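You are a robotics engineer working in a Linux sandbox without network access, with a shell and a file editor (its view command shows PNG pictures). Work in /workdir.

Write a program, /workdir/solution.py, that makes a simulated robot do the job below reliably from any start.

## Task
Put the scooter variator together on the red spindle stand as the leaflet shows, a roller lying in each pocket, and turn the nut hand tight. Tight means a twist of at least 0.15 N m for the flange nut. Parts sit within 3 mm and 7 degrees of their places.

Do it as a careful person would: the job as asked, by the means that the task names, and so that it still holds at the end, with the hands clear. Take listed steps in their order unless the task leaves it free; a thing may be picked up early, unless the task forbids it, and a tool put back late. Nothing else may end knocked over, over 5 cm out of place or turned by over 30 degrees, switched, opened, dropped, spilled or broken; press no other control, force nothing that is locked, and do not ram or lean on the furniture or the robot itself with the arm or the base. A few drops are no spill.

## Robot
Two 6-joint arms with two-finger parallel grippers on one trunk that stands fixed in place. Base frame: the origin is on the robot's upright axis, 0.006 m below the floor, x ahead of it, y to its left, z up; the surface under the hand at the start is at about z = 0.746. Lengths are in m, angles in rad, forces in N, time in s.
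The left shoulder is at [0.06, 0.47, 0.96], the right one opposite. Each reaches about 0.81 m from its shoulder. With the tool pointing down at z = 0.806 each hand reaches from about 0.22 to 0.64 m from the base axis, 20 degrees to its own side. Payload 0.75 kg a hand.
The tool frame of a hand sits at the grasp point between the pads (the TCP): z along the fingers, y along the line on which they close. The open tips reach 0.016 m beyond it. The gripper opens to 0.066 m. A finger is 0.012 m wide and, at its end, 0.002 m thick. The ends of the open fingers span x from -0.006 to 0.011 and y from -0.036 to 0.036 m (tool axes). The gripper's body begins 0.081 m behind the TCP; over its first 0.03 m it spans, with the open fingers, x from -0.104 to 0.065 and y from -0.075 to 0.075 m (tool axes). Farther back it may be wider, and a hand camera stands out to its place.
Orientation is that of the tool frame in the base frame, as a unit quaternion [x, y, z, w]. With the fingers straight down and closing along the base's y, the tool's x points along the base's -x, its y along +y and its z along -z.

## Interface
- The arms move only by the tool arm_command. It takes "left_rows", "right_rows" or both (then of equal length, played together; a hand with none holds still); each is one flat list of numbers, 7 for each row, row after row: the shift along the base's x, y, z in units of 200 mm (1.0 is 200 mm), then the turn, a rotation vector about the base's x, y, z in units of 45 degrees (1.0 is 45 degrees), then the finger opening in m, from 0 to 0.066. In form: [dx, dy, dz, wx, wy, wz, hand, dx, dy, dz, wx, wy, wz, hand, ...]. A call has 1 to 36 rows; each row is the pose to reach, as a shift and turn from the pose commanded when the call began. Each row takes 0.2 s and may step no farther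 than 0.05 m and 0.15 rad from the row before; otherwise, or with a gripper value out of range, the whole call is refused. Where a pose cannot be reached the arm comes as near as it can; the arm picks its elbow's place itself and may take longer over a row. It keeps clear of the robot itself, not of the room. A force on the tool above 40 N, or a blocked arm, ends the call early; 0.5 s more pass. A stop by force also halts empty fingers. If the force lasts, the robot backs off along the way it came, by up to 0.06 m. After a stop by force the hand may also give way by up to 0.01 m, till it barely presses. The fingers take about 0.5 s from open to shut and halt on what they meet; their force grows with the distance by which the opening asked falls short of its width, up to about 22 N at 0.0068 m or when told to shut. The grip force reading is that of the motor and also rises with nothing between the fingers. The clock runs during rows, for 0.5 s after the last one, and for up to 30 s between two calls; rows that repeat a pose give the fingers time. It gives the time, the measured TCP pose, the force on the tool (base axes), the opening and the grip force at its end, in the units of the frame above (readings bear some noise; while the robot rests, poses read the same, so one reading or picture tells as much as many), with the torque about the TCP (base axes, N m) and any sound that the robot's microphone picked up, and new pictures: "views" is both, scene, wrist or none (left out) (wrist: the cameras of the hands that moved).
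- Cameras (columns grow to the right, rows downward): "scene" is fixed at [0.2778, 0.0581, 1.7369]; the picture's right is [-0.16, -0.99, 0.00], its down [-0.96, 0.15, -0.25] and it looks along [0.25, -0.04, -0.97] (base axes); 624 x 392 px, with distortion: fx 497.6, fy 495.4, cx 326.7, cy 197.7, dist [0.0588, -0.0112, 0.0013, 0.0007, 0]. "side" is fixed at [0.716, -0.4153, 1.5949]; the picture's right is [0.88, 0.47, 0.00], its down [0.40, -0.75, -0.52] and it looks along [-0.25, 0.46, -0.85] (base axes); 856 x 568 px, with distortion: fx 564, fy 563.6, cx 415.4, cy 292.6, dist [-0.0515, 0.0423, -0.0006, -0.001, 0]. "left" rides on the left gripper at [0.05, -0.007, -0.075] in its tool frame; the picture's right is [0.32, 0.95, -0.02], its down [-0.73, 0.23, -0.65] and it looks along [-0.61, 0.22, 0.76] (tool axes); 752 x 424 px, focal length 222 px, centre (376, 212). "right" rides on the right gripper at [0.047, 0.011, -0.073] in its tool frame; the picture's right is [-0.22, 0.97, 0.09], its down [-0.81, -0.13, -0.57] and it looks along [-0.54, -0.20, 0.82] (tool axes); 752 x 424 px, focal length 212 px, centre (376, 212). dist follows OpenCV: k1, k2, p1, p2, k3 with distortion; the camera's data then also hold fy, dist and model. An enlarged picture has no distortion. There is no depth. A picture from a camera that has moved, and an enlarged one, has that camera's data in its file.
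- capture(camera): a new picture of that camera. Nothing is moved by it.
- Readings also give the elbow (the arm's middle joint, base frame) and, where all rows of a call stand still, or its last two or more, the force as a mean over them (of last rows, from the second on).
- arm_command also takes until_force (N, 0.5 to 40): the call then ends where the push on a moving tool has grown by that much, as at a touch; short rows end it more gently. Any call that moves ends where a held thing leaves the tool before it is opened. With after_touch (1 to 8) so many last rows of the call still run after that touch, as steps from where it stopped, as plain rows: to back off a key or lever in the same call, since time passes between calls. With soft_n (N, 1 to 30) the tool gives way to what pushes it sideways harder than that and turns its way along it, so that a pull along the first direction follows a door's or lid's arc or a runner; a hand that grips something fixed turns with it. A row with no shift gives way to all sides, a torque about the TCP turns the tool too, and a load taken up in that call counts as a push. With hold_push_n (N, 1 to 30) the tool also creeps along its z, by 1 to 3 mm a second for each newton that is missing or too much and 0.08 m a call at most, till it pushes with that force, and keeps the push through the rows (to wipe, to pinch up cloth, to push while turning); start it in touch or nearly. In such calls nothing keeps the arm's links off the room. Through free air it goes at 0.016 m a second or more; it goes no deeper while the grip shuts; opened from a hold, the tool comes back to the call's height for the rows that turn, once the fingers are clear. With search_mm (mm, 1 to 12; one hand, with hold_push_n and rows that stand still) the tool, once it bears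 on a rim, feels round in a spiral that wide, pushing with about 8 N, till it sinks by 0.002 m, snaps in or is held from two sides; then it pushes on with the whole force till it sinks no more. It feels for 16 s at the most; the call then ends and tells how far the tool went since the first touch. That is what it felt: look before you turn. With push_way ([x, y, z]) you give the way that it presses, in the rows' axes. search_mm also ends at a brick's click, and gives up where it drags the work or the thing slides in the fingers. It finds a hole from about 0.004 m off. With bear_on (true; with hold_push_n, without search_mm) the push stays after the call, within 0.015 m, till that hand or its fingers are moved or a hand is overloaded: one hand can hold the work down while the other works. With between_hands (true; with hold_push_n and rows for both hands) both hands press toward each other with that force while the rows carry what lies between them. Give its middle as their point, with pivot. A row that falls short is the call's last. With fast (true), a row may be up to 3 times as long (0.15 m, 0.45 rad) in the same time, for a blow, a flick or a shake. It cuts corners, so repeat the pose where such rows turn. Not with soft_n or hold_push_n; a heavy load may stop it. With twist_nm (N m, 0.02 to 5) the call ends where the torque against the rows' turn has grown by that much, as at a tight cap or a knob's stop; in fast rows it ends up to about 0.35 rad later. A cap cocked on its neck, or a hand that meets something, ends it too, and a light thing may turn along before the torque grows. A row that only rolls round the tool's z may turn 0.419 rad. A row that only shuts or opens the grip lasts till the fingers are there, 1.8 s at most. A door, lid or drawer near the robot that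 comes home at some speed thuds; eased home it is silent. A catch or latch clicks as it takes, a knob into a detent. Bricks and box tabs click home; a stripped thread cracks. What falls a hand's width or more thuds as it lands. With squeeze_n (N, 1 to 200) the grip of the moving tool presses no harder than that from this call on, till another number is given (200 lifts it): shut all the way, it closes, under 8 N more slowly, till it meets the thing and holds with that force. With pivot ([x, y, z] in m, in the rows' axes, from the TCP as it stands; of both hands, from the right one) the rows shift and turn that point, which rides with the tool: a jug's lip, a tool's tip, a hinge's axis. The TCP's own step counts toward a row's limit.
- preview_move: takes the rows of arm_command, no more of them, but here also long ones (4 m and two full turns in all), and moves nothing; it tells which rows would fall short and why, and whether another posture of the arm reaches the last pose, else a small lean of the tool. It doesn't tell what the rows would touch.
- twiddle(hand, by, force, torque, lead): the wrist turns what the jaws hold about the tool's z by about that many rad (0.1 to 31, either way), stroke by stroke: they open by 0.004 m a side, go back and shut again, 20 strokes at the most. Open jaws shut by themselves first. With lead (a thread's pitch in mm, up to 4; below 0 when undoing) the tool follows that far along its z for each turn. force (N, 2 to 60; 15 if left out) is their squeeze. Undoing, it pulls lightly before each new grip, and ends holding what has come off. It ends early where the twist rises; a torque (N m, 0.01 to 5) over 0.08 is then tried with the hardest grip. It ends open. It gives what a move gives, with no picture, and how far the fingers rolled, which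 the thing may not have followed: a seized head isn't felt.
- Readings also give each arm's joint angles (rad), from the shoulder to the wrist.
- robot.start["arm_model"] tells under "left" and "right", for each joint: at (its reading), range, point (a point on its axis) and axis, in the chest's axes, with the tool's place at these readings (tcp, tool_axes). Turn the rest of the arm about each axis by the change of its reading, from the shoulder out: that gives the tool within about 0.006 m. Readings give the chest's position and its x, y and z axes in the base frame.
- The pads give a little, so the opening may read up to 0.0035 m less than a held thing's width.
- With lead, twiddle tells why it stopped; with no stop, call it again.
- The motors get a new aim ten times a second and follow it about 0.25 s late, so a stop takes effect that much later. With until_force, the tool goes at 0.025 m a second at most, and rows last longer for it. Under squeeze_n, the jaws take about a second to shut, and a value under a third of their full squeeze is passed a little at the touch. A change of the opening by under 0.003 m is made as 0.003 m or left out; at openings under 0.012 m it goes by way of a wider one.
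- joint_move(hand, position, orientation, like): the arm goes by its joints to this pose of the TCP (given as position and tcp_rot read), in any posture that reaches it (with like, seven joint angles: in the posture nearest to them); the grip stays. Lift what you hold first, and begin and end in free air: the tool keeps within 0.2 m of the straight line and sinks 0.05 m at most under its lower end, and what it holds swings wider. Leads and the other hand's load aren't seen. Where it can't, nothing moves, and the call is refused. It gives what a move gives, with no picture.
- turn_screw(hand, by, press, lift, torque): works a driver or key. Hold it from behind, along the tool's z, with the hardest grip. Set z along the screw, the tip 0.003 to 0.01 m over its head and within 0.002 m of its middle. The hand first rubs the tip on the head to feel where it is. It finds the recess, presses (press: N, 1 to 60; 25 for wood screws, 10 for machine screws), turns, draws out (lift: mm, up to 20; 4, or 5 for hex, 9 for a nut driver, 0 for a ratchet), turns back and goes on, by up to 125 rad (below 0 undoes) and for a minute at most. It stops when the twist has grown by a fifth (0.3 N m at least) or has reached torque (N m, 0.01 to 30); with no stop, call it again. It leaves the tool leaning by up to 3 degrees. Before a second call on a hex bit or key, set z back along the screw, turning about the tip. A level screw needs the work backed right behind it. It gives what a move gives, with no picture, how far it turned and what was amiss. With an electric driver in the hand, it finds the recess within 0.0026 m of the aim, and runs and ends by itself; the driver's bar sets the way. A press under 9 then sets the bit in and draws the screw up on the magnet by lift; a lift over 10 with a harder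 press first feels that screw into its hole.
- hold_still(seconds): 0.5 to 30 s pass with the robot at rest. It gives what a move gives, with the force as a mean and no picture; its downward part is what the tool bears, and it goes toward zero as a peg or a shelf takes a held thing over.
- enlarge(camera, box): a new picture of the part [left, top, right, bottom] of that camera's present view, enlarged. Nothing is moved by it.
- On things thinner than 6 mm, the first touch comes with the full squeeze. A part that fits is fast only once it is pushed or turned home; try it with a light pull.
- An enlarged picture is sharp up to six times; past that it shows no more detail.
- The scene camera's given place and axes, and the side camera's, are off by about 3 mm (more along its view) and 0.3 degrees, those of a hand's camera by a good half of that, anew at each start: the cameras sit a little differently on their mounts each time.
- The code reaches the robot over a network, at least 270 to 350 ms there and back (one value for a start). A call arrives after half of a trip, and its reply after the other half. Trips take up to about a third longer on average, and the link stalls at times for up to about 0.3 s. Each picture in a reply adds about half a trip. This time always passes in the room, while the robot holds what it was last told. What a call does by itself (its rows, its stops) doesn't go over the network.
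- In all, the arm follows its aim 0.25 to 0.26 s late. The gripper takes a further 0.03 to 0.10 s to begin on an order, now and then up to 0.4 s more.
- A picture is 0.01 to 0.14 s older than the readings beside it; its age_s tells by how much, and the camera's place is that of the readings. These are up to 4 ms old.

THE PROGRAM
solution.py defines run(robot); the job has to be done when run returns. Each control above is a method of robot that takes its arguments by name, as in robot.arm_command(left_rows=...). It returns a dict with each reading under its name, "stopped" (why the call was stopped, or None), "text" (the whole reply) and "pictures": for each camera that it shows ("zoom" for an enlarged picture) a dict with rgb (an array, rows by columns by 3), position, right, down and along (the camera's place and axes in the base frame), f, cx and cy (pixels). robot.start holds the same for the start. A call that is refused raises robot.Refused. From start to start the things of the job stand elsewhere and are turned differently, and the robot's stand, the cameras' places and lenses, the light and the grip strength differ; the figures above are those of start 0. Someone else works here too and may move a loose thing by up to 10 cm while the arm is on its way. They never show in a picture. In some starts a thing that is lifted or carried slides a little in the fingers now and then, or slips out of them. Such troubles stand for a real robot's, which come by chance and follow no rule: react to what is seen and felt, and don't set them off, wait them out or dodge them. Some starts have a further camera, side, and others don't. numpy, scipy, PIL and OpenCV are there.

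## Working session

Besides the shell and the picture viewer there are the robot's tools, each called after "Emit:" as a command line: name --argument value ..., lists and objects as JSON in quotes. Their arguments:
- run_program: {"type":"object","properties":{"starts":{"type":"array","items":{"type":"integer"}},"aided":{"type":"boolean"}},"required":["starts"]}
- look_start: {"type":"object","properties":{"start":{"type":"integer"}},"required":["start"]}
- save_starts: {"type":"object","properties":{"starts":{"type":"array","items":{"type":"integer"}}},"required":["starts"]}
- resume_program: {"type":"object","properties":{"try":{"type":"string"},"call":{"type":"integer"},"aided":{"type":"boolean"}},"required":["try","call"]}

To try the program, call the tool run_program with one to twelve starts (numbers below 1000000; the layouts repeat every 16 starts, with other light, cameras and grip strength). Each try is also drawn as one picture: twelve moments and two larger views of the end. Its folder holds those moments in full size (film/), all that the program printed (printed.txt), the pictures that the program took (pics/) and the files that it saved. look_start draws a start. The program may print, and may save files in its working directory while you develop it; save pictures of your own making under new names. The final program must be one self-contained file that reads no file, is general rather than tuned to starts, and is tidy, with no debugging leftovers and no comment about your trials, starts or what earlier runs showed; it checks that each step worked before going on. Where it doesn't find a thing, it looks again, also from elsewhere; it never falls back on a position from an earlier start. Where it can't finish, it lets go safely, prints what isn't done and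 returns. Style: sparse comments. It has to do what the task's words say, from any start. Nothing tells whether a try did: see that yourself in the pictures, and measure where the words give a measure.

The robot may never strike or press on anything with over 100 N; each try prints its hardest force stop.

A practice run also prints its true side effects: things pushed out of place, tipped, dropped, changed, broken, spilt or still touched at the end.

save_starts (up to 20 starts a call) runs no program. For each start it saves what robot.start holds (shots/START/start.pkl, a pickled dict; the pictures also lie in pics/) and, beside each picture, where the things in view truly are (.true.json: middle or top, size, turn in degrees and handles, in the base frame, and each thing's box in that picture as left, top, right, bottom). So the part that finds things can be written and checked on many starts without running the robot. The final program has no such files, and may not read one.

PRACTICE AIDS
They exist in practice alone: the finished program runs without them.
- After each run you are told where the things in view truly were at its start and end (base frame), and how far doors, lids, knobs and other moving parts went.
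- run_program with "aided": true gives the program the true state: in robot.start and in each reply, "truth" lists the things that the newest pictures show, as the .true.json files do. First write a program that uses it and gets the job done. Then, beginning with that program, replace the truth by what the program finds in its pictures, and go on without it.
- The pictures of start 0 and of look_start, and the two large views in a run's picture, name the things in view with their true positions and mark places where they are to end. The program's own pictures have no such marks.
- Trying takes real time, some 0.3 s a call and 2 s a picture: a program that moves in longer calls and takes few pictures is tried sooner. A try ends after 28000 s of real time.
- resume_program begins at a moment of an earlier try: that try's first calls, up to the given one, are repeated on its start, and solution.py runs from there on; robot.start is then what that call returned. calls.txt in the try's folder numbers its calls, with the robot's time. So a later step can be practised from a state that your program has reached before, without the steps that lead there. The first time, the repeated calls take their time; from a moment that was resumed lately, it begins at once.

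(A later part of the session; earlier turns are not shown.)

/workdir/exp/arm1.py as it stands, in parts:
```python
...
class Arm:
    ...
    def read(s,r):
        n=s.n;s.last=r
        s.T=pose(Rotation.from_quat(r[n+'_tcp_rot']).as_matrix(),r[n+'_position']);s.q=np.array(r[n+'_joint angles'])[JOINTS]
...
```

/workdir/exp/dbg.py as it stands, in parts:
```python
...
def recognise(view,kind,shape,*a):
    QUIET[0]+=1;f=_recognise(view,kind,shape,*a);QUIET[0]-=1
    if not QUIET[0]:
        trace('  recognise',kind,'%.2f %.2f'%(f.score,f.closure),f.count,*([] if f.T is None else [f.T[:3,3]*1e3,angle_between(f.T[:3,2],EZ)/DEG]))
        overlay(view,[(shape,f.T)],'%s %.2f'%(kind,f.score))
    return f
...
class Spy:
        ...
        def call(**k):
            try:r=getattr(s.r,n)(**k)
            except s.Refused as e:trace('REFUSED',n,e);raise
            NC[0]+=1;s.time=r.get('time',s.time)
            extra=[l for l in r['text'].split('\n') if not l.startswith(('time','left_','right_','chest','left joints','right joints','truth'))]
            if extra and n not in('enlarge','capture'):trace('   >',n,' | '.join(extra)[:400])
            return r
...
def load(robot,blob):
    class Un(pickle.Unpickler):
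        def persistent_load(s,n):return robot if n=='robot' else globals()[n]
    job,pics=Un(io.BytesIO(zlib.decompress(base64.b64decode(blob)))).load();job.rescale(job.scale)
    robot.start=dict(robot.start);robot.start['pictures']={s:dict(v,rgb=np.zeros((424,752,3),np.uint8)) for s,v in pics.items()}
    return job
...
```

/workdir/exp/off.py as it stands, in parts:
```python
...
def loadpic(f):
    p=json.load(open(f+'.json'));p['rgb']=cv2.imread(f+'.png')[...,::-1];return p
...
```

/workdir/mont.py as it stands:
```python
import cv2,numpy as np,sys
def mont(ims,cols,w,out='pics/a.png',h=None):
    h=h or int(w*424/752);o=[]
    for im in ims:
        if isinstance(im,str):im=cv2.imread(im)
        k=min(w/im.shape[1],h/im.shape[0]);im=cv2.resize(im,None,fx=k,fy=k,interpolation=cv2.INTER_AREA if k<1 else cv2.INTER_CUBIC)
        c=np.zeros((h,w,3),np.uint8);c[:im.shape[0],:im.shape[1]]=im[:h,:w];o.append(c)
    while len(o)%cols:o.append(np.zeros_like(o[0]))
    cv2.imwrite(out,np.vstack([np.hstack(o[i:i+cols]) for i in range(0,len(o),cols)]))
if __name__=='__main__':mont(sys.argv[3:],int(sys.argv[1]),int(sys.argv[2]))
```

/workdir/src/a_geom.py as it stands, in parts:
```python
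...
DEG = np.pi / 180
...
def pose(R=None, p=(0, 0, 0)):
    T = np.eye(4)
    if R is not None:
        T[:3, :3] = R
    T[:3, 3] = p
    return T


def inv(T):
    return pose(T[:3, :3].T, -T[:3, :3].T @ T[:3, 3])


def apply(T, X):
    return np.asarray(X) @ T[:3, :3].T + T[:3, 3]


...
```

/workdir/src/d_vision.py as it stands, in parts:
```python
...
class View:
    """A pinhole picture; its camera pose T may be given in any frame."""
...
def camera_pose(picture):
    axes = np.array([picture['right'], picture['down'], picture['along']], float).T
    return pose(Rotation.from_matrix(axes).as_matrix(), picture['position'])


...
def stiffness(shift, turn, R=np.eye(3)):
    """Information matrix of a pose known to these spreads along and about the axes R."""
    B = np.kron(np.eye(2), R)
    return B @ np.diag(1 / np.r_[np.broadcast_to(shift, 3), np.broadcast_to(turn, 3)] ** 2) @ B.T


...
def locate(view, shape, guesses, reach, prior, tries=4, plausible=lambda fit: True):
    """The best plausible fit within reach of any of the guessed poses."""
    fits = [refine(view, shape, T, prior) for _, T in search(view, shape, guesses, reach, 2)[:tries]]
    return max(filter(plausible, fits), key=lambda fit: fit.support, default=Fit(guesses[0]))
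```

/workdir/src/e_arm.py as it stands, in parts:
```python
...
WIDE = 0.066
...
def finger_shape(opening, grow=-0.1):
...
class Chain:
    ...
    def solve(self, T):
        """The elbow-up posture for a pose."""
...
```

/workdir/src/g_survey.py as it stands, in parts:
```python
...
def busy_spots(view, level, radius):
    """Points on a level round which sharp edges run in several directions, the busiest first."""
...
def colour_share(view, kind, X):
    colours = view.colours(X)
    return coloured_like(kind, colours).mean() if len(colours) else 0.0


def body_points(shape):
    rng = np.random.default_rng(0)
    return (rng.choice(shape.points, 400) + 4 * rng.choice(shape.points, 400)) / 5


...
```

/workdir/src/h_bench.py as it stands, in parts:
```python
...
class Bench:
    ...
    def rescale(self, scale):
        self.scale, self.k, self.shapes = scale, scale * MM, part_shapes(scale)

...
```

```bash
cd /workdir && cat src/b_shape.py src/d_vision.py; cat exp/dbg.py build.py exp/off.py exp/ed.py tr.sh
```

```text
# ---------------------------------------------------------------- edge models

class Shape:
    """A rigid thing as sampled edges and as bodies that hide edges. Built in mm, kept in m."""

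    def __init__(self, scale, spacing):
        self.k, self.spacing = scale * MM, spacing
        self.points, self.tangents = np.zeros((0, 3)), np.zeros((0, 3))
        self.lathes, self.limbs, self.hulls = [], [], []

    def add(self, points, tangents):
        self.points = np.vstack([self.points, points * self.k])
        self.tangents = np.vstack([self.tangents, tangents])
        self.centre = (self.points.min(0) + self.points.max(0)) / 2
        self.radius = float(np.linalg.norm(self.points - self.centre, axis=1).max())

    def line(self, corners, R=np.eye(3)):
        corners = np.array(corners, float) @ R.T
        for a, b in zip(corners, corners[1:]):
            n = max(1, round(norm(b - a) / self.spacing))
            self.add(a + np.outer((np.arange(n) + 0.5) / n, b - a), np.tile(unit(b - a), (n, 1)))

    def circle(self, r, z, keep=None):
        a = np.linspace(0, 2 * np.pi, max(36, round(2 * np.pi * r / self.spacing)), endpoint=False)
        points = np.c_[r * np.cos(a), r * np.sin(a), np.full(len(a), z)]
        kept = keep(points) if keep else slice(None)
        self.add(points[kept], np.c_[-np.sin(a), np.cos(a), 0 * a][kept])

    def lathe(self, profile, smooth=(), keep=None):
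        """A body turned from a counter-clockwise (r, z) outline; corners listed in smooth show no edge."""
        p = np.array(profile, float)
        side = unit(np.roll(p, -1, 0) - p)
        inward = np.c_[-side[:, 1], side[:, 0]]
        core = p + 0.1 * unit(inward + np.roll(inward, 1, 0))
        self.lathes.append((np.c_[core, np.roll(core, -1, 0)], keep))
        for i, ((r, z), (r1, z1)) in enumerate(zip(p, np.roll(p, -1, 0))):
            if r > 0 and i not in smooth:
                self.circle(r, z, keep)
            if r == r1 and z1 - z > 4:
                n = max(3, round((z1 - z) / min(self.spacing, 2)))
                self.limbs += [(r * self.k, (z + (z1 - z) * (j + 0.5) / n) * self.k) for j in range(n)]

    def solid(self, corners, R=np.eye(3), grow=-0.1):
        planes = np.unique(ConvexHull(np.array(corners, float) @ R.T).equations.round(7), axis=0)
        self.hulls.append(planes - [0, 0, 0, grow])

    def box(self, xs, ys, zs, R=np.eye(3), grow=-0.1):
        self.solid([(x, y, z) for x in xs for y in ys for z in zs], R, grow)

    def hides(self, X, eye):
        """Which of the points X this shape hides from the eye (both in its own frame)."""
        X, D = X / self.k, (eye - X) / self.k
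        hidden = np.zeros(len(X), bool)
        with np.errstate(all='ignore'):
            for planes in self.hulls:
                height, rate = X @ planes[:, :3].T + planes[:, 3], D @ planes[:, :3].T
                t = -height / rate
                first = np.where(rate < 0, t, 0).max(1)
                hidden |= np.maximum(first, 0) < np.minimum(np.where(rate >= 0, t, 1).min(1), 1)
            xx, xd, dd = [(a[:, :2] * b[:, :2]).sum(1)[:, None] for a, b in ((X, X), (X, D), (D, D))]
            for cones, keep in self.lathes:
                r0, z0, r1, z1 = cones.T
                dz = np.where(np.abs(z1 - z0) < 0.01, 0.01, z1 - z0)
                u0, u1 = (X[:, 2:] - z0) / dz, D[:, 2:] / dz
                m0, m1 = r0 + (r1 - r0) * u0, (r1 - r0) * u1
                a, b, c = dd - m1 * m1, xd - m0 * m1, xx - m0 * m0
                root = np.sqrt(b * b - a * c)
                for t in ((-b - root) / a, (-b + root) / a):
                    u = u0 + u1 * t
                    i, j = np.nonzero((t > 0) & (t < 1) & (u >= 0) & (u <= 1))
                    hidden[i[keep(X[i] + D[i] * t[i, j, None])] if keep else i] = True
        return hidden

    def edges(self, eye):
        """Points and tangents of the edges and outlines that show from the eye (own frame)."""
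        X, D = self.points, self.tangents
        away = np.hypot(eye[0], eye[1])
        limbs = np.array([limb for limb in self.limbs if 1.1 * limb[0] < away])
        if len(limbs):
            r, z = limbs.T
            for sign in (-1, 1):
                a = heading(eye) + sign * np.arccos(r / away)
                X = np.vstack([X, np.c_[r * np.cos(a), r * np.sin(a), z]])
                D = np.vstack([D, np.tile(EZ, (len(r), 1))])
        shown = ~self.hides(X, eye) & (np.abs((unit(eye - X) * D).sum(1)) < 0.97)
        return X[shown], D[shown]

    def distance(self, X):
        """A lower bound of how far the points keep from this shape's solids."""
        return min((X / self.k @ planes[:, :3].T + planes[:, 3]).max(1).min() for planes in self.hulls) * self.k


class Group:
    """Several shapes, each with its pose, seen as one. Veils hide edges but show none."""

    def __init__(self, members, veils=()):
        self.members, self.veils = members, list(veils)
        shape, T = members[0]
        self.centre, self.radius = apply(T, shape.centre), shape.radius

    def hides(self, X, eye, but=None):
        hidden = np.zeros(len(X), bool)
        for i, (shape, T) in enumerate(self.members + self.veils):
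            if i != but:
                hidden[~hidden] = shape.hides(apply(inv(T), X[~hidden]), apply(inv(T), eye))
        return hidden

    def edges(self, eye):
        found = []
        for i, (shape, T) in enumerate(self.members):
            X, D = shape.edges(apply(inv(T), eye))
            X, D = apply(T, X), D @ T[:3, :3].T
            shown = ~self.hides(X, eye, i)
            found.append((X[shown], D[shown]))
        return tuple(map(np.vstack, zip(*found)))


# ---------------------------------------------------------------- pictures

SPREADS = (12, 10, 8, 8, 6, 5, 4, 3, 3, 2, 2, 1.5, 1.5, 1.5)


class View:
    """A pinhole picture; its camera pose T may be given in any frame."""

    BINS = 12

    def __init__(self, picture, T=None):
        self.rgb = np.ascontiguousarray(picture['rgb'])
        self.h, self.w = self.rgb.shape[:2]
        self.f, self.c = picture['f'], np.array([picture['cx'], picture['cy']]) - 0.5
        self.T = camera_pose(picture) if T is None else T
        self.blockers = []
        self._tensor, self._maps = None, {}

    @property
    def eye(self):
        return self.T[:3, 3]

    def project(self, X):
        Y = (np.asarray(X) - self.eye) @ self.T[:3, :3]
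        return self.f * Y[..., :2] / np.maximum(Y[..., 2:], 1e-4) + self.c

    def depth(self, X):
        return (np.asarray(X) - self.eye) @ self.T[:3, 2]

    def ray(self, uv):
        return self.T[:3, :3] @ np.r_[(np.asarray(uv) - self.c) / self.f, 1]

    def on_level(self, uv, z):
        ray = self.ray(uv)
        return self.eye + ray * (z - self.eye[2]) / ray[2]

    def inside(self, uv, margin=3):
        return (uv.min(-1) > margin) & (uv[..., 0] < self.w - 1 - margin) & (uv[..., 1] < self.h - 1 - margin)

    def clear(self, X):
        free = self.depth(X) > 0.01
        for shape, T in self.blockers:
            free[free] = ~shape.hides(apply(inv(T), X[free]), apply(inv(T), self.eye))
        return free

    def shown(self, shape, T, margin=3):
        X, D = shape.edges(apply(inv(T), self.eye))
        W = apply(T, X)
        ok = self.inside(self.project(W), margin)
        ok[ok] = self.clear(W[ok])
        return X[ok], D[ok]

    def outline(self, X, D, T):
        W = apply(T, X)
        uv = self.project(W)
        t = unit(self.project(W + 1e-5 * D @ T[:3, :3].T) - uv)
        return W, uv, np.c_[-t[:, 1], t[:, 0]]

    @property
    def tensor(self):
        """Colour structure tensor, in units of the faintest edge that stands out of the grain."""
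        if self._tensor is None:
            img = cv2.GaussianBlur(np.sqrt(self.rgb.astype(np.float32) + 8), (0, 0), 1.0)
            gx, gy = cv2.Scharr(img, -1, 1, 0, scale=1 / 32), cv2.Scharr(img, -1, 0, 1, scale=1 / 32)
            total = np.ones((1, 3), np.float32)
            J = cv2.merge([cv2.transform(a * b, total) for a, b in ((gx, gx), (gx, gy), (gy, gy))])
            grain = np.sqrt(np.median(J[::4, ::4, 0] + J[::4, ::4, 2]))
            self._tensor = J / np.float32(np.hypot(2.2 * grain, 0.07) ** 2)
        return self._tensor

    def nearest_edges(self, uv, normal, spread):
        """For each point, the offset along its normal to the likeliest edge, and how clear that edge is."""
        reach = int(2.5 * spread) + 2
        steps = np.arange(-reach, reach + 1, dtype=np.float32)
        n = normal.astype(np.float32)
        nx, ny = n[:, :1], n[:, 1:]
        at = uv.astype(np.float32)
        J = cv2.remap(self.tensor, at[:, :1] + nx * steps, at[:, 1:] + ny * steps, cv2.INTER_LINEAR)
        across = J[..., 0] * nx * nx + 2 * J[..., 1] * nx * ny + J[..., 2] * ny * ny
        along = J[..., 0] + J[..., 2] - across
        r = np.sqrt(np.maximum(across, 0))
        before, mid, after = r[:, :-2], r[:, 1:-1], r[:, 2:]
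        peak = (mid > before) & (mid >= after) & (mid > 0.7) & (across > 4 * along)[:, 1:-1]
        offset = steps[1:-1] + peak * (after - before) / np.maximum(2 * (2 * mid - before - after), 1e-6)
        clarity = peak * mid * mid / (mid * mid + 1)
        best = np.argmax(clarity * mid ** 0.2 * np.exp(-0.5 * (offset / spread) ** 2), axis=1)
        rows = np.arange(len(uv))
        return offset[rows, best], clarity[rows, best]

    def edge_maps(self, cell):
        """Per edge direction, a map (one value for each cell of pixels) of nearness to such an edge."""
        if cell not in self._maps:
            a, b, c = cv2.split(self.tensor)
            size = np.sqrt(cv2.magnitude(a - c, 2 * b))
            y, x = np.nonzero(size[1:-1, 1:-1] > 0.9)
            y, x = y + 1, x + 1
            angle, s = 0.5 * np.arctan2(2 * b[y, x], a[y, x] - c[y, x]), size[y, x]
            dx, dy = np.rint(np.cos(angle)).astype(int), np.rint(np.sin(angle)).astype(int)
            ridge = (s >= size[y + dy, x + dx]) & (s >= size[y - dy, x - dx])
            y, x, angle, s = y[ridge], x[ridge], angle[ridge], s[ridge]
            maps = np.zeros((self.BINS, self.h // cell + 1, self.w // cell + 1), np.float32)
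            where = angle / np.pi * self.BINS
            for step in (-1, 0, 1):
                k = np.rint(where).astype(int) + step
                value = s * s / (s * s + 2) * np.clip(1.75 - 1.25 * np.abs(k - where), 0, 1)
                np.maximum.at(maps, (k % self.BINS, y // cell, x // cell), value)
            for m in maps:
                near = cv2.dilate(m, np.ones((3, 3), np.uint8))
                m[:] = np.maximum(m, np.maximum(0.75 * near, 0.3 * cv2.dilate(near, np.ones((3, 3), np.uint8))))
            self._maps[cell] = maps - 0.5 * maps.mean(0)
        return self._maps[cell]

    def slide(self, uv, normal, reach, cell):
        """How well an outline matches at each shift of up to reach cells."""
        maps = self.edge_maps(cell)
        bins = np.rint(np.arctan2(normal[:, 1], normal[:, 0]) / np.pi * self.BINS).astype(int) % self.BINS
        size = 2 * reach + 1
        total = np.zeros((size, size), np.float32)
        H, W = maps.shape[1:]
        for k, (x, y) in zip(bins.tolist(), (np.floor((uv + 0.5) / cell).astype(int) - reach).tolist()):
            x0, y0, x1, y1 = max(x, 0), max(y, 0), min(x + size, W), min(y + size, H)
            if x0 < x1 and y0 < y1:
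                total[y0 - y:y1 - y, x0 - x:x1 - x] += maps[k, y0:y1, x0:x1]
        return total / max(len(uv), 1)

    def colours(self, X):
        uv = self.project(X)
        ok = self.inside(uv)
        ok[ok] = self.clear(X[ok])
        x, y = np.rint(uv[ok]).astype(int).T
        return self.rgb[y, x].astype(float)


def camera_pose(picture):
    axes = np.array([picture['right'], picture['down'], picture['along']], float).T
    return pose(Rotation.from_matrix(axes).as_matrix(), picture['position'])


def enlarge(robot, camera, whole, centre, radius):
    """The enlarged picture round a ball, for a camera whose whole view is given."""
    half = np.clip(radius * whole.f / max(whole.depth(centre), 0.02), whole.h / 12, whole.h / 2)
    half = np.array([half * whole.w / whole.h, half])
    middle = np.clip(whole.project(centre), half, [whole.w, whole.h] - half)
    return robot.enlarge(camera=camera, box=np.rint([*(middle - half), *(middle + half)]).astype(int).tolist())['pictures']['zoom']


def search(view, shape, guesses, reach, count=3):
    """The best matches as (score, pose) when each guessed pose is slid across the picture by up to reach."""
    found = []
    for T in guesses:
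        centre = apply(T, shape.centre)
        depth = view.depth(centre)
        if depth < 0.02:
            continue
        px = view.f / depth
        cell = int(np.clip(round(shape.radius * px / 28), 2, 5))
        X, D = view.shown(shape, T, -reach * px)
        if len(X) < 12:
            continue
        pick = np.linspace(0, len(X) - 1, min(len(X), 160)).astype(int)
        _, uv, normal = view.outline(X[pick], D[pick], T)
        cells = int(min(reach * px, view.w) / cell) + 1
        score = view.slide(uv, normal, cells, cell)
        for _ in range(count):
            y, x = np.unravel_index(np.argmax(score), score.shape)
            ray = view.ray(view.project(centre) + (np.array([x, y]) - cells) * cell)
            found.append((float(score[y, x]), shifted(T, view.eye + ray * depth - centre)))
            score[max(y - 2, 0):y + 3, max(x - 2, 0):x + 3] = -1
    return sorted(found, key=lambda item: -item[0])


class Fit:
    """A pose and how well its edges agree with the picture."""

    def __init__(self, T):
        self.T = T
        self.count, self.share = 0, 0.0   # edge points that show, and their share of all
        self.score = self.closure = 0.0   # mean agreement, overall and on the outline's weakest side
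        self.support = -np.inf            # pixels of edge that agree, less those that do not

    @property
    def quality(self):
        return self.score + self.closure

    def judge(self, view, X, D):
        _, uv, normal = view.outline(X, D, self.T)
        agree = edge_terms(view, X, D, self.T, 1.5)[3]
        blur = MM * view.f / max(view.depth(self.T[:3, 3]), 0.02)
        length = 2.5 * blur / np.exp(-0.5 * cdist(uv, uv, 'sqeuclidean') / blur ** 2).sum(1)
        sides = np.array([toward(a * DEG)[:2] for a in range(0, 360, 30)]).T
        out = uv @ sides
        weight = length[:, None] * (normal @ sides) ** 4 * (out - out.min(0)) ** 2 + 1e-9
        self.count, self.score = len(X), float(length @ agree / length.sum())
        self.closure, self.support = float((agree @ weight / weight.sum(0)).min()), float(length @ (agree - 0.3))


def stiffness(shift, turn, R=np.eye(3)):
    """Information matrix of a pose known to these spreads along and about the axes R."""
    B = np.kron(np.eye(2), R)
    return B @ np.diag(1 / np.r_[np.broadcast_to(shift, 3), np.broadcast_to(turn, 3)] ** 2) @ B.T


def edge_terms(view, X, D, T, spread):
    """Rows (Jacobian, offset, weight, agreement) that pull the model's edges onto the picture's."""
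    W, uv, normal = view.outline(X, D, T)
    offset, clarity = view.nearest_edges(uv, normal, spread)
    slope = np.c_[normal * view.f, -((uv - view.c) * normal).sum(1)] / view.depth(W)[:, None]
    slope = slope @ view.T[:3, :3].T
    weight = clarity / (1 + (offset / (0.6 * spread)) ** 2) ** 2
    return np.c_[slope, np.cross(W - T[:3, 3], slope)], offset, weight, clarity * np.exp(-0.5 * (offset / 1.2) ** 2)


def refine(view, shape, T, prior, about=None):
    """Fits the pose to the picture's edges, tied to the pose about by the information matrix prior."""
    about = T if about is None else about
    for i, spread in enumerate(SPREADS):
        if i % 5 == 0:
            X, D = view.shown(shape, T)
            if len(X) < 8:
                return Fit(T)
        J, offset, weight, _ = edge_terms(view, X, D, T, spread)
        weight = weight / (0.8 * spread) ** 2
        T = moved(T, np.linalg.solve(J.T @ (J * weight[:, None]) + prior, J.T @ (weight * offset) + prior @ gap(T, about)))
    fit = Fit(T)
    fit.judge(view, X, D)
    fit.share = len(X) / max(len(shape.edges(apply(inv(T), view.eye))[0]), 1)
    return fit


def locate(view, shape, guesses, reach, prior, tries=4, plausible=lambda fit: True):
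    """The best plausible fit within reach of any of the guessed poses."""
    fits = [refine(view, shape, T, prior) for _, T in search(view, shape, guesses, reach, 2)[:tries]]
    return max(filter(plausible, fits), key=lambda fit: fit.support, default=Fit(guesses[0]))


# ---------------------------------------------------------------- development only
import pickle,time,traceback,os,resource,io,base64,zlib
np.set_printoptions(precision=1,suppress=True,linewidth=200)
TR=open('trace.txt','w');NP=[0];NC=[0];JOB=[None];QUIET=[0];SET=[]
def trace(*a):
    if a==(None,):return
    if a[0]=='SETBACK':SET.append('%d:%s'%(NC[0],a[1][:60]))
    print('%d'%NC[0],*[('%.4g'%x if isinstance(x,float) else x) for x in a],file=TR,flush=True)
def overlay(view,items,text):
    im=np.ascontiguousarray(view.rgb[...,::-1])
    for S,T in items:
        if T is None:continue
        X,D=view.shown(S,T)
        if not len(X):continue
        _,uv,n=view.outline(X,D,T);off,cl=view.nearest_edges(uv,n,1.5)
        for u,o,c in zip(uv,off,cl):cv2.circle(im,tuple(np.rint(u*16).astype(int).tolist()),16,(0,255,0) if c>.3 and abs(o)<1.5 else (0,0,255),-1,cv2.LINE_AA,4)
    NP[0]+=1;text='%d %s'%(NC[0],text)
    cv2.putText(im,text,(5,24),0,.8,(0,0,0),5);cv2.putText(im,text,(5,24),0,.8,(0,255,255),2)
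    cv2.imwrite('o%04d_%03d.jpg'%(NC[0],NP[0]),im,[cv2.IMWRITE_JPEG_QUALITY,80])
def kind_of(S):return next((k for k,v in JOB[0].shapes.items() if v is S),'group')
_locate=locate;_recognise=recognise;_note_part=Bench.note_part;_scan=Bench.scan;_init=Job.__init__
def locate(view,shape,guesses,*a,**k):
    f=_locate(view,shape,guesses,*a,**k)
    if not QUIET[0]:
        g=gap(guesses[len(guesses)//2],f.T)
        trace('  locate',kind_of(shape),'%.2f %.2f'%(f.score,f.closure),f.count,f.T[:3,3]*1e3,'d',g[:3]*1e3,g[3:]/DEG)
        overlay(view,[(shape,f.T)],'%s %.2f'%(kind_of(shape),f.score))
    return f
def recognise(view,kind,shape,*a):
    QUIET[0]+=1;f=_recognise(view,kind,shape,*a);QUIET[0]-=1
    if not QUIET[0]:
        trace('  recognise',kind,'%.2f %.2f'%(f.score,f.closure),f.count,*([] if f.T is None else [f.T[:3,3]*1e3,angle_between(f.T[:3,2],EZ)/DEG]))
        overlay(view,[(shape,f.T)],'%s %.2f'%(kind,f.score))
    return f
def scan(*a):
    QUIET[0]+=1
    try:return _scan(*a)
    finally:QUIET[0]-=1
def init(self,r):JOB[0]=self;_init(self,r)
Bench.scan=scan;Job.__init__=init
class Spy:
    def __init__(s,r):s.r=r;s.start=r.start;s.Refused=r.Refused;s.time=0
    def __getattr__(s,n):
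        def call(**k):
            try:r=getattr(s.r,n)(**k)
            except s.Refused as e:trace('REFUSED',n,e);raise
            NC[0]+=1;s.time=r.get('time',s.time)
            extra=[l for l in r['text'].split('\n') if not l.startswith(('time','left_','right_','chest','left joints','right joints','truth'))]
            if extra and n not in('enlarge','capture'):trace('   >',n,' | '.join(extra)[:400])
            return r
        return call
class Pk(pickle.Pickler):
    def persistent_id(s,o):
        if isinstance(o,Spy):return 'robot'
        if isinstance(o,type) and globals().get(o.__name__) is o and o in(Job,Arm,Chain,Part):return o.__name__
def save(job,name):
    shapes,job.shapes=job.shapes,None
    pics={s:{k:v for k,v in job.robot.start['pictures'][s].items() if k!='rgb'} for s in('left','right')}
    for a in job.arms:a.reply={k:v for k,v in a.reply.items() if k!='pictures'}
    Pk(open('state_%04d_%s.pkl'%(NC[0],name),'wb'),2).dump((job,pics));job.shapes=shapes
def load(robot,blob):
    class Un(pickle.Unpickler):
        def persistent_load(s,n):return robot if n=='robot' else globals()[n]
    job,pics=Un(io.BytesIO(zlib.decompress(base64.b64decode(blob)))).load();job.rescale(job.scale)
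    robot.start=dict(robot.start);robot.start['pictures']={s:dict(v,rgb=np.zeros((424,752,3),np.uint8)) for s,v in pics.items()}
    return job
_run=run
def run(robot):
    t0=time.time();robot=Spy(robot)
    try:
        if 'STATE' in globals():
            NC[0]=CALL;job=JOB[0]=load(robot,STATE)
            if 'rest' in globals():rest(job)
            else:
                Job.wake=Job.get_bearings=lambda s:None
                try:job.work()
                finally:job.withdraw()
        else:_run(robot)
        save(JOB[0],'end')
    except Exception:
        trace(traceback.format_exc());print(traceback.format_exc().strip().split('\n')[-1][-150:])
    print('calls %d sim %.0f real %.0f cpu %.0f'%(NC[0],robot.time,time.time()-t0,time.process_time()),len(SET),'setbacks')
import sys,glob,base64,zlib,re
# build.py final | dev [state.pkl] [extra]
s=''.join(open(f).read() for f in sorted(glob.glob('/workdir/src/*.py')))
if sys.argv[1]=='final':s=re.sub(r'(?m)^ *trace\(.*\n','',s)
else:
    s+=''.join(open('/workdir/exp/%s.py'%f).read() for f in['dbg']+[a for a in sys.argv[2:] if '/' not in a])
    for a in sys.argv[2:]:
        if '/' in a:
            f=sorted(glob.glob(a))[-1];c=int(f.split('state_')[1][:4]);print(f,c)
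            s+='\nCALL=%d\nSTATE=%r\n'%(c,base64.b64encode(zlib.compress(open(f,'rb').read())).decode())
compile(s,'s','exec');open('/workdir/solution.py','w').write(s)
import glob,pickle,sys,json,os
exec(''.join(open(f).read() for f in sorted(glob.glob('/workdir/src/*.py'))))
np.set_printoptions(precision=2,suppress=True,linewidth=200)
def trace(*a):pass
class Fake:
    def __init__(s,n):s.start=pickle.load(open('/workdir/shots/%d/start.pkl'%n,'rb'))
def loadpic(f):
    p=json.load(open(f+'.json'));p['rgb']=cv2.imread(f+'.png')[...,::-1];return p
NAMES={'drive boss':'boss','sliding sheave':'sheave','blue roller':'roller','ramp plate':'plate','slide piece':'piece','spacer':'spacer','flange nut':'nut'}
def tiles(d):
    D=pickle.load(open(d+'/tiles.pkl','rb'));V=[]
    for t in D['tiles']:
        v=View(dict(rgb=cv2.imdecode(t['png'],1),f=t['f'],cx=t['c'][0]+.5,cy=t['c'][1]+.5),t['T']);v.blockers=[(finger_shape(t['opening'],.7),t['tool'])];v.side=t['side'];V.append(v)
    return D,V
def sub(f,a,b):
    f='/workdir/'+f;s=open(f).read();assert s.count(a)==1,(f,s.count(a),a);open(f,'w').write(s.replace(a,b))
def between(f,a,b,new):
    f='/workdir/'+f;s=open(f).read();i=s.index(a);j=s.index(b,i+1) if b else len(s);open(f,'w').write(s[:i]+new+s[j:])
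#!/bin/bash
# tr.sh run_start from to [width]
awk -v a=$2 -v b=$3 '$1>=a && $1<=b' /workdir/runs/${1/_/_start}/trace.txt | sed 's/  */ /g' | cut -c1-${4:-125}
```

```bash
cd /workdir && ls runs/018_start2 | grep -v '^o' | head -30; ls runs/018_start2/pics | wc -l; ls runs/018_start2/pics | head -8; sed -n '448,466p' runs/018_start2/calls.txt | cut -c1-150; ./tr.sh 018_2 449 470
```

```text
calls.txt
film
film.png
pics
printed.txt
solution.py
state_0159_0.pkl
state_0211_1.pkl
state_0274_2.pkl
state_0315_3.pkl
state_0349_4.pkl
state_0381_5.pkl
state_0410_6.pkl
state_0437_7.pkl
state_1122_end.pkl
trace.txt
1120
000_left.json
000_left.png
000_right.json
000_right.png
000_scene.json
000_scene.png
000_side.json
000_side.png
448 1042.9 s arm_command
449 1044.8 s arm_command
450 1045.2 s enlarge
451 1048.4 s arm_command
452 1049.9 s arm_command
453 1052.0 s arm_command
454 1053.5 s arm_command
455 1057.5 s arm_command
456 1057.8 s enlarge
457 1061.8 s arm_command
458 1062.3 s enlarge
459 1065.3 s arm_command
460 1066.5 s arm_command
461 1066.9 s enlarge
462 1069.3 s arm_command
463 1070.4 s arm_command
464 1070.8 s enlarge
465 1074.7 s arm_command
466 1075.8 s arm_command
450 locate roller 0.93 0.87 101 [ 582. -261.5 781.4] d [ 0. 0.4 -2.5] [1.1 1. 0.4]
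450 hold change [-0.4 0.1 2.5] [-1.2 -0. -0.4]
451 > arm_command stopped in row 8 (right hand): the held thing left the tool; the commanded pose is now the measured one
451 SETBACK stopped in row 8 (right hand): the held thing left the tool; the commanded pose is now the measured one
456 locate group 0.85 0.85 1044 [315.4 -1.8 742.7] d [-0. 0.2 0. ] [-0.1 0.4 -0. ]
456 pocket 30 1
456 pocket 90 1
456 pocket 150 1
456 pocket 210 1
456 pocket 270 0
456 pocket 330 0.9664
```

```bash
cd /workdir && cat > picof.py <<'E'
import sys,glob
# picof.py run_start call... -> picture files of these enlarge calls
d='runs/'+sys.argv[1].replace('_','_start')
calls=[l.split() for l in open(d+'/calls.txt')]
z=sorted(glob.glob(d+'/pics/*_zoom.png'),key=lambda f:int(f.split('/')[-1].split('_')[0]))
e=[int(c[0]) for c in calls if c[-1]=='enlarge']
if len(e)!=len(z):print('mismatch',len(e),len(z),file=sys.stderr)
m=dict(zip(e,z))
print(*[m[int(c)] for c in sys.argv[2:] if int(c) in m])
E
python3 picof.py 018_2 458 461 464 467 470; python3 mont.py 2 800 $(python3 picof.py 018_2 458 461 464 467); cat runs/018_start2/printed.txt
```

```text
runs/018_start2/pics/509_zoom.png runs/018_start2/pics/512_zoom.png runs/018_start2/pics/515_zoom.png runs/018_start2/pics/518_zoom.png runs/018_start2/pics/521_zoom.png
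Stopped, because a roller is nowhere to be found. Not done: roller, plate, piece, spacer, nut.
calls 1122 sim 2268 real 3186 cpu 742 12 setbacks
```

View /workdir/pics/a.png

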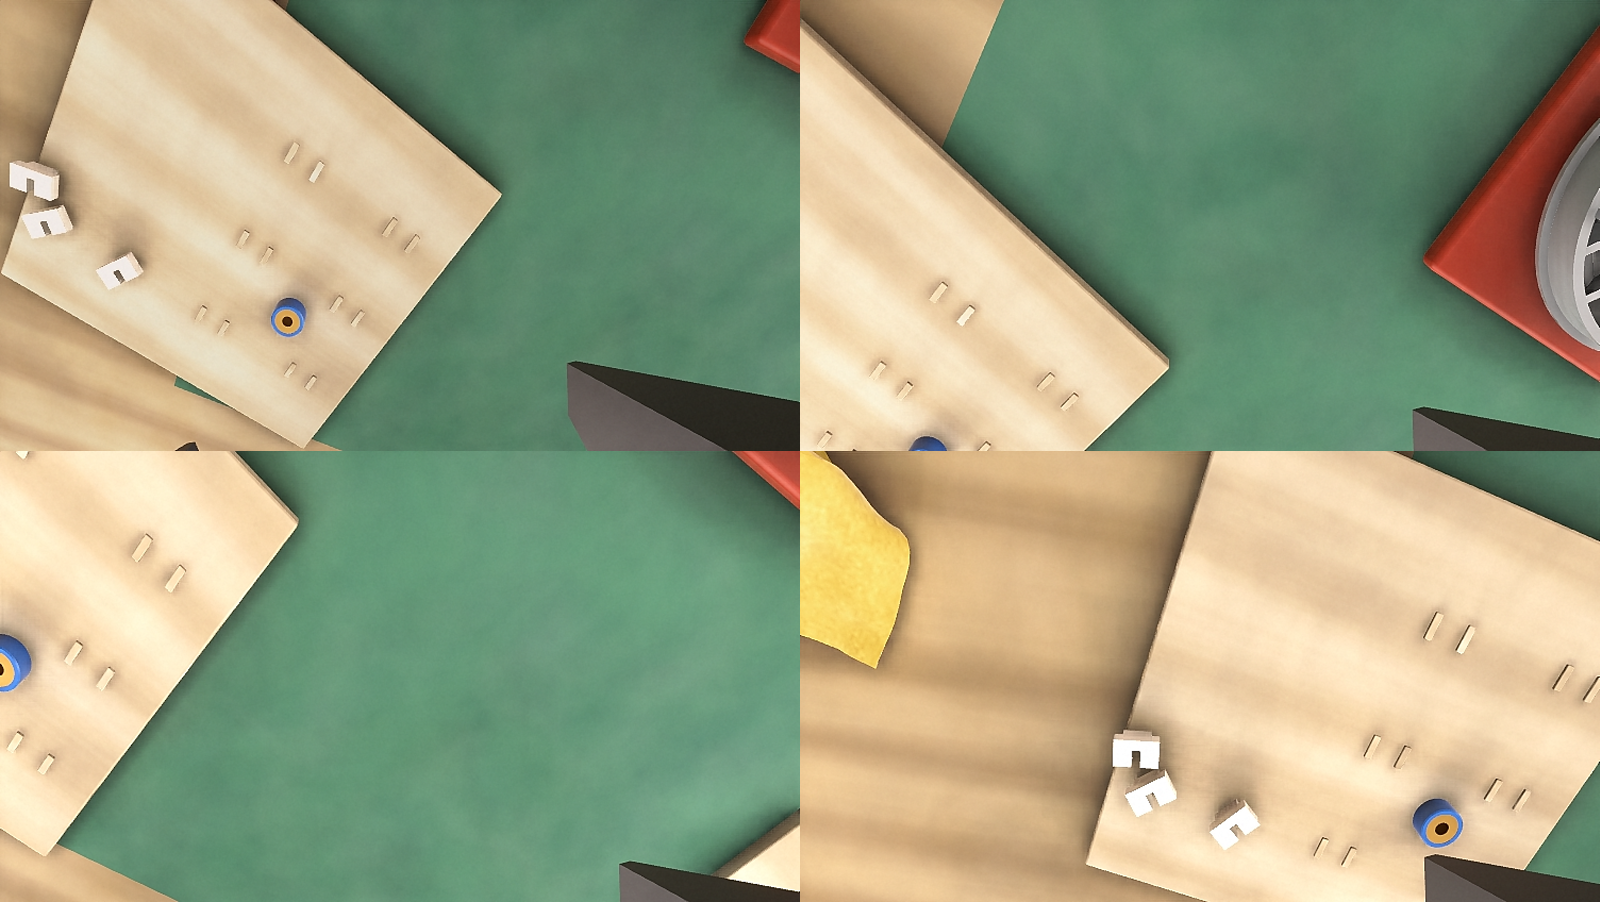

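```bash
cd /workdir && cat >> exp/off.py <<'E'
import io,subprocess
def state(pattern):
    class Un(pickle.Unpickler):
        def persistent_load(s,n):return None if n=='robot' else globals()[n]
    job,pics=Un(open(sorted(glob.glob(pattern))[-1],'rb')).load();job.rescale(job.scale);return job
def view_of(arm,run,call,opening=WIDE):
    f=subprocess.check_output(['python3','/workdir/picof.py',run,str(call)],cwd='/workdir').decode().strip()
    p=loadpic('/workdir/'+f[:-4]);q=arm.chain.solve(camera_pose(p)@inv(arm.given_mount));arm.q=q
    v=View(p,arm.T@arm.mount);v.blockers=[(finger_shape(opening,.7),arm.T)];return v
E
cat > exp/t1.py <<'E'
exec(open('/workdir/exp/off.py').read())
job=state('runs/018_start2/state_0437_7.pkl');arm=job.arms[1];sh=job.shapes['roller']
for c in (458,467):
    v=view_of(arm,'018_2',c)
    for s in busy_spots(v,job.table+.018,.012)[:20]:
        body=body_points(sh);pre=colour_share(v,'roller',s+(body-sh.centre)*1.5)
        if pre>0:
            T=pose(None,s);f=locate(v,sh,[T],.012,stiffness(.006,[.3*DEG,.3*DEG,10*DEG]))
            print(c,s*1e3,pre,f.quality,colour_share(v,'roller',apply(f.T,body)),recognise(v,'roller',sh,s,job.table,sh.radius).quality)
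E
export OMP_NUM_THREADS=1 OPENBLAS_NUM_THREADS=1; python3 exp/t1.py
```

```text
458 [ 561.43 -220.07  759.64] 0.24 1.517381726365397 0.3625 0.0
467 [ 562.82 -223.72  759.64] 0.325068870523416 1.7273259297007355 0.4925 0.0
```

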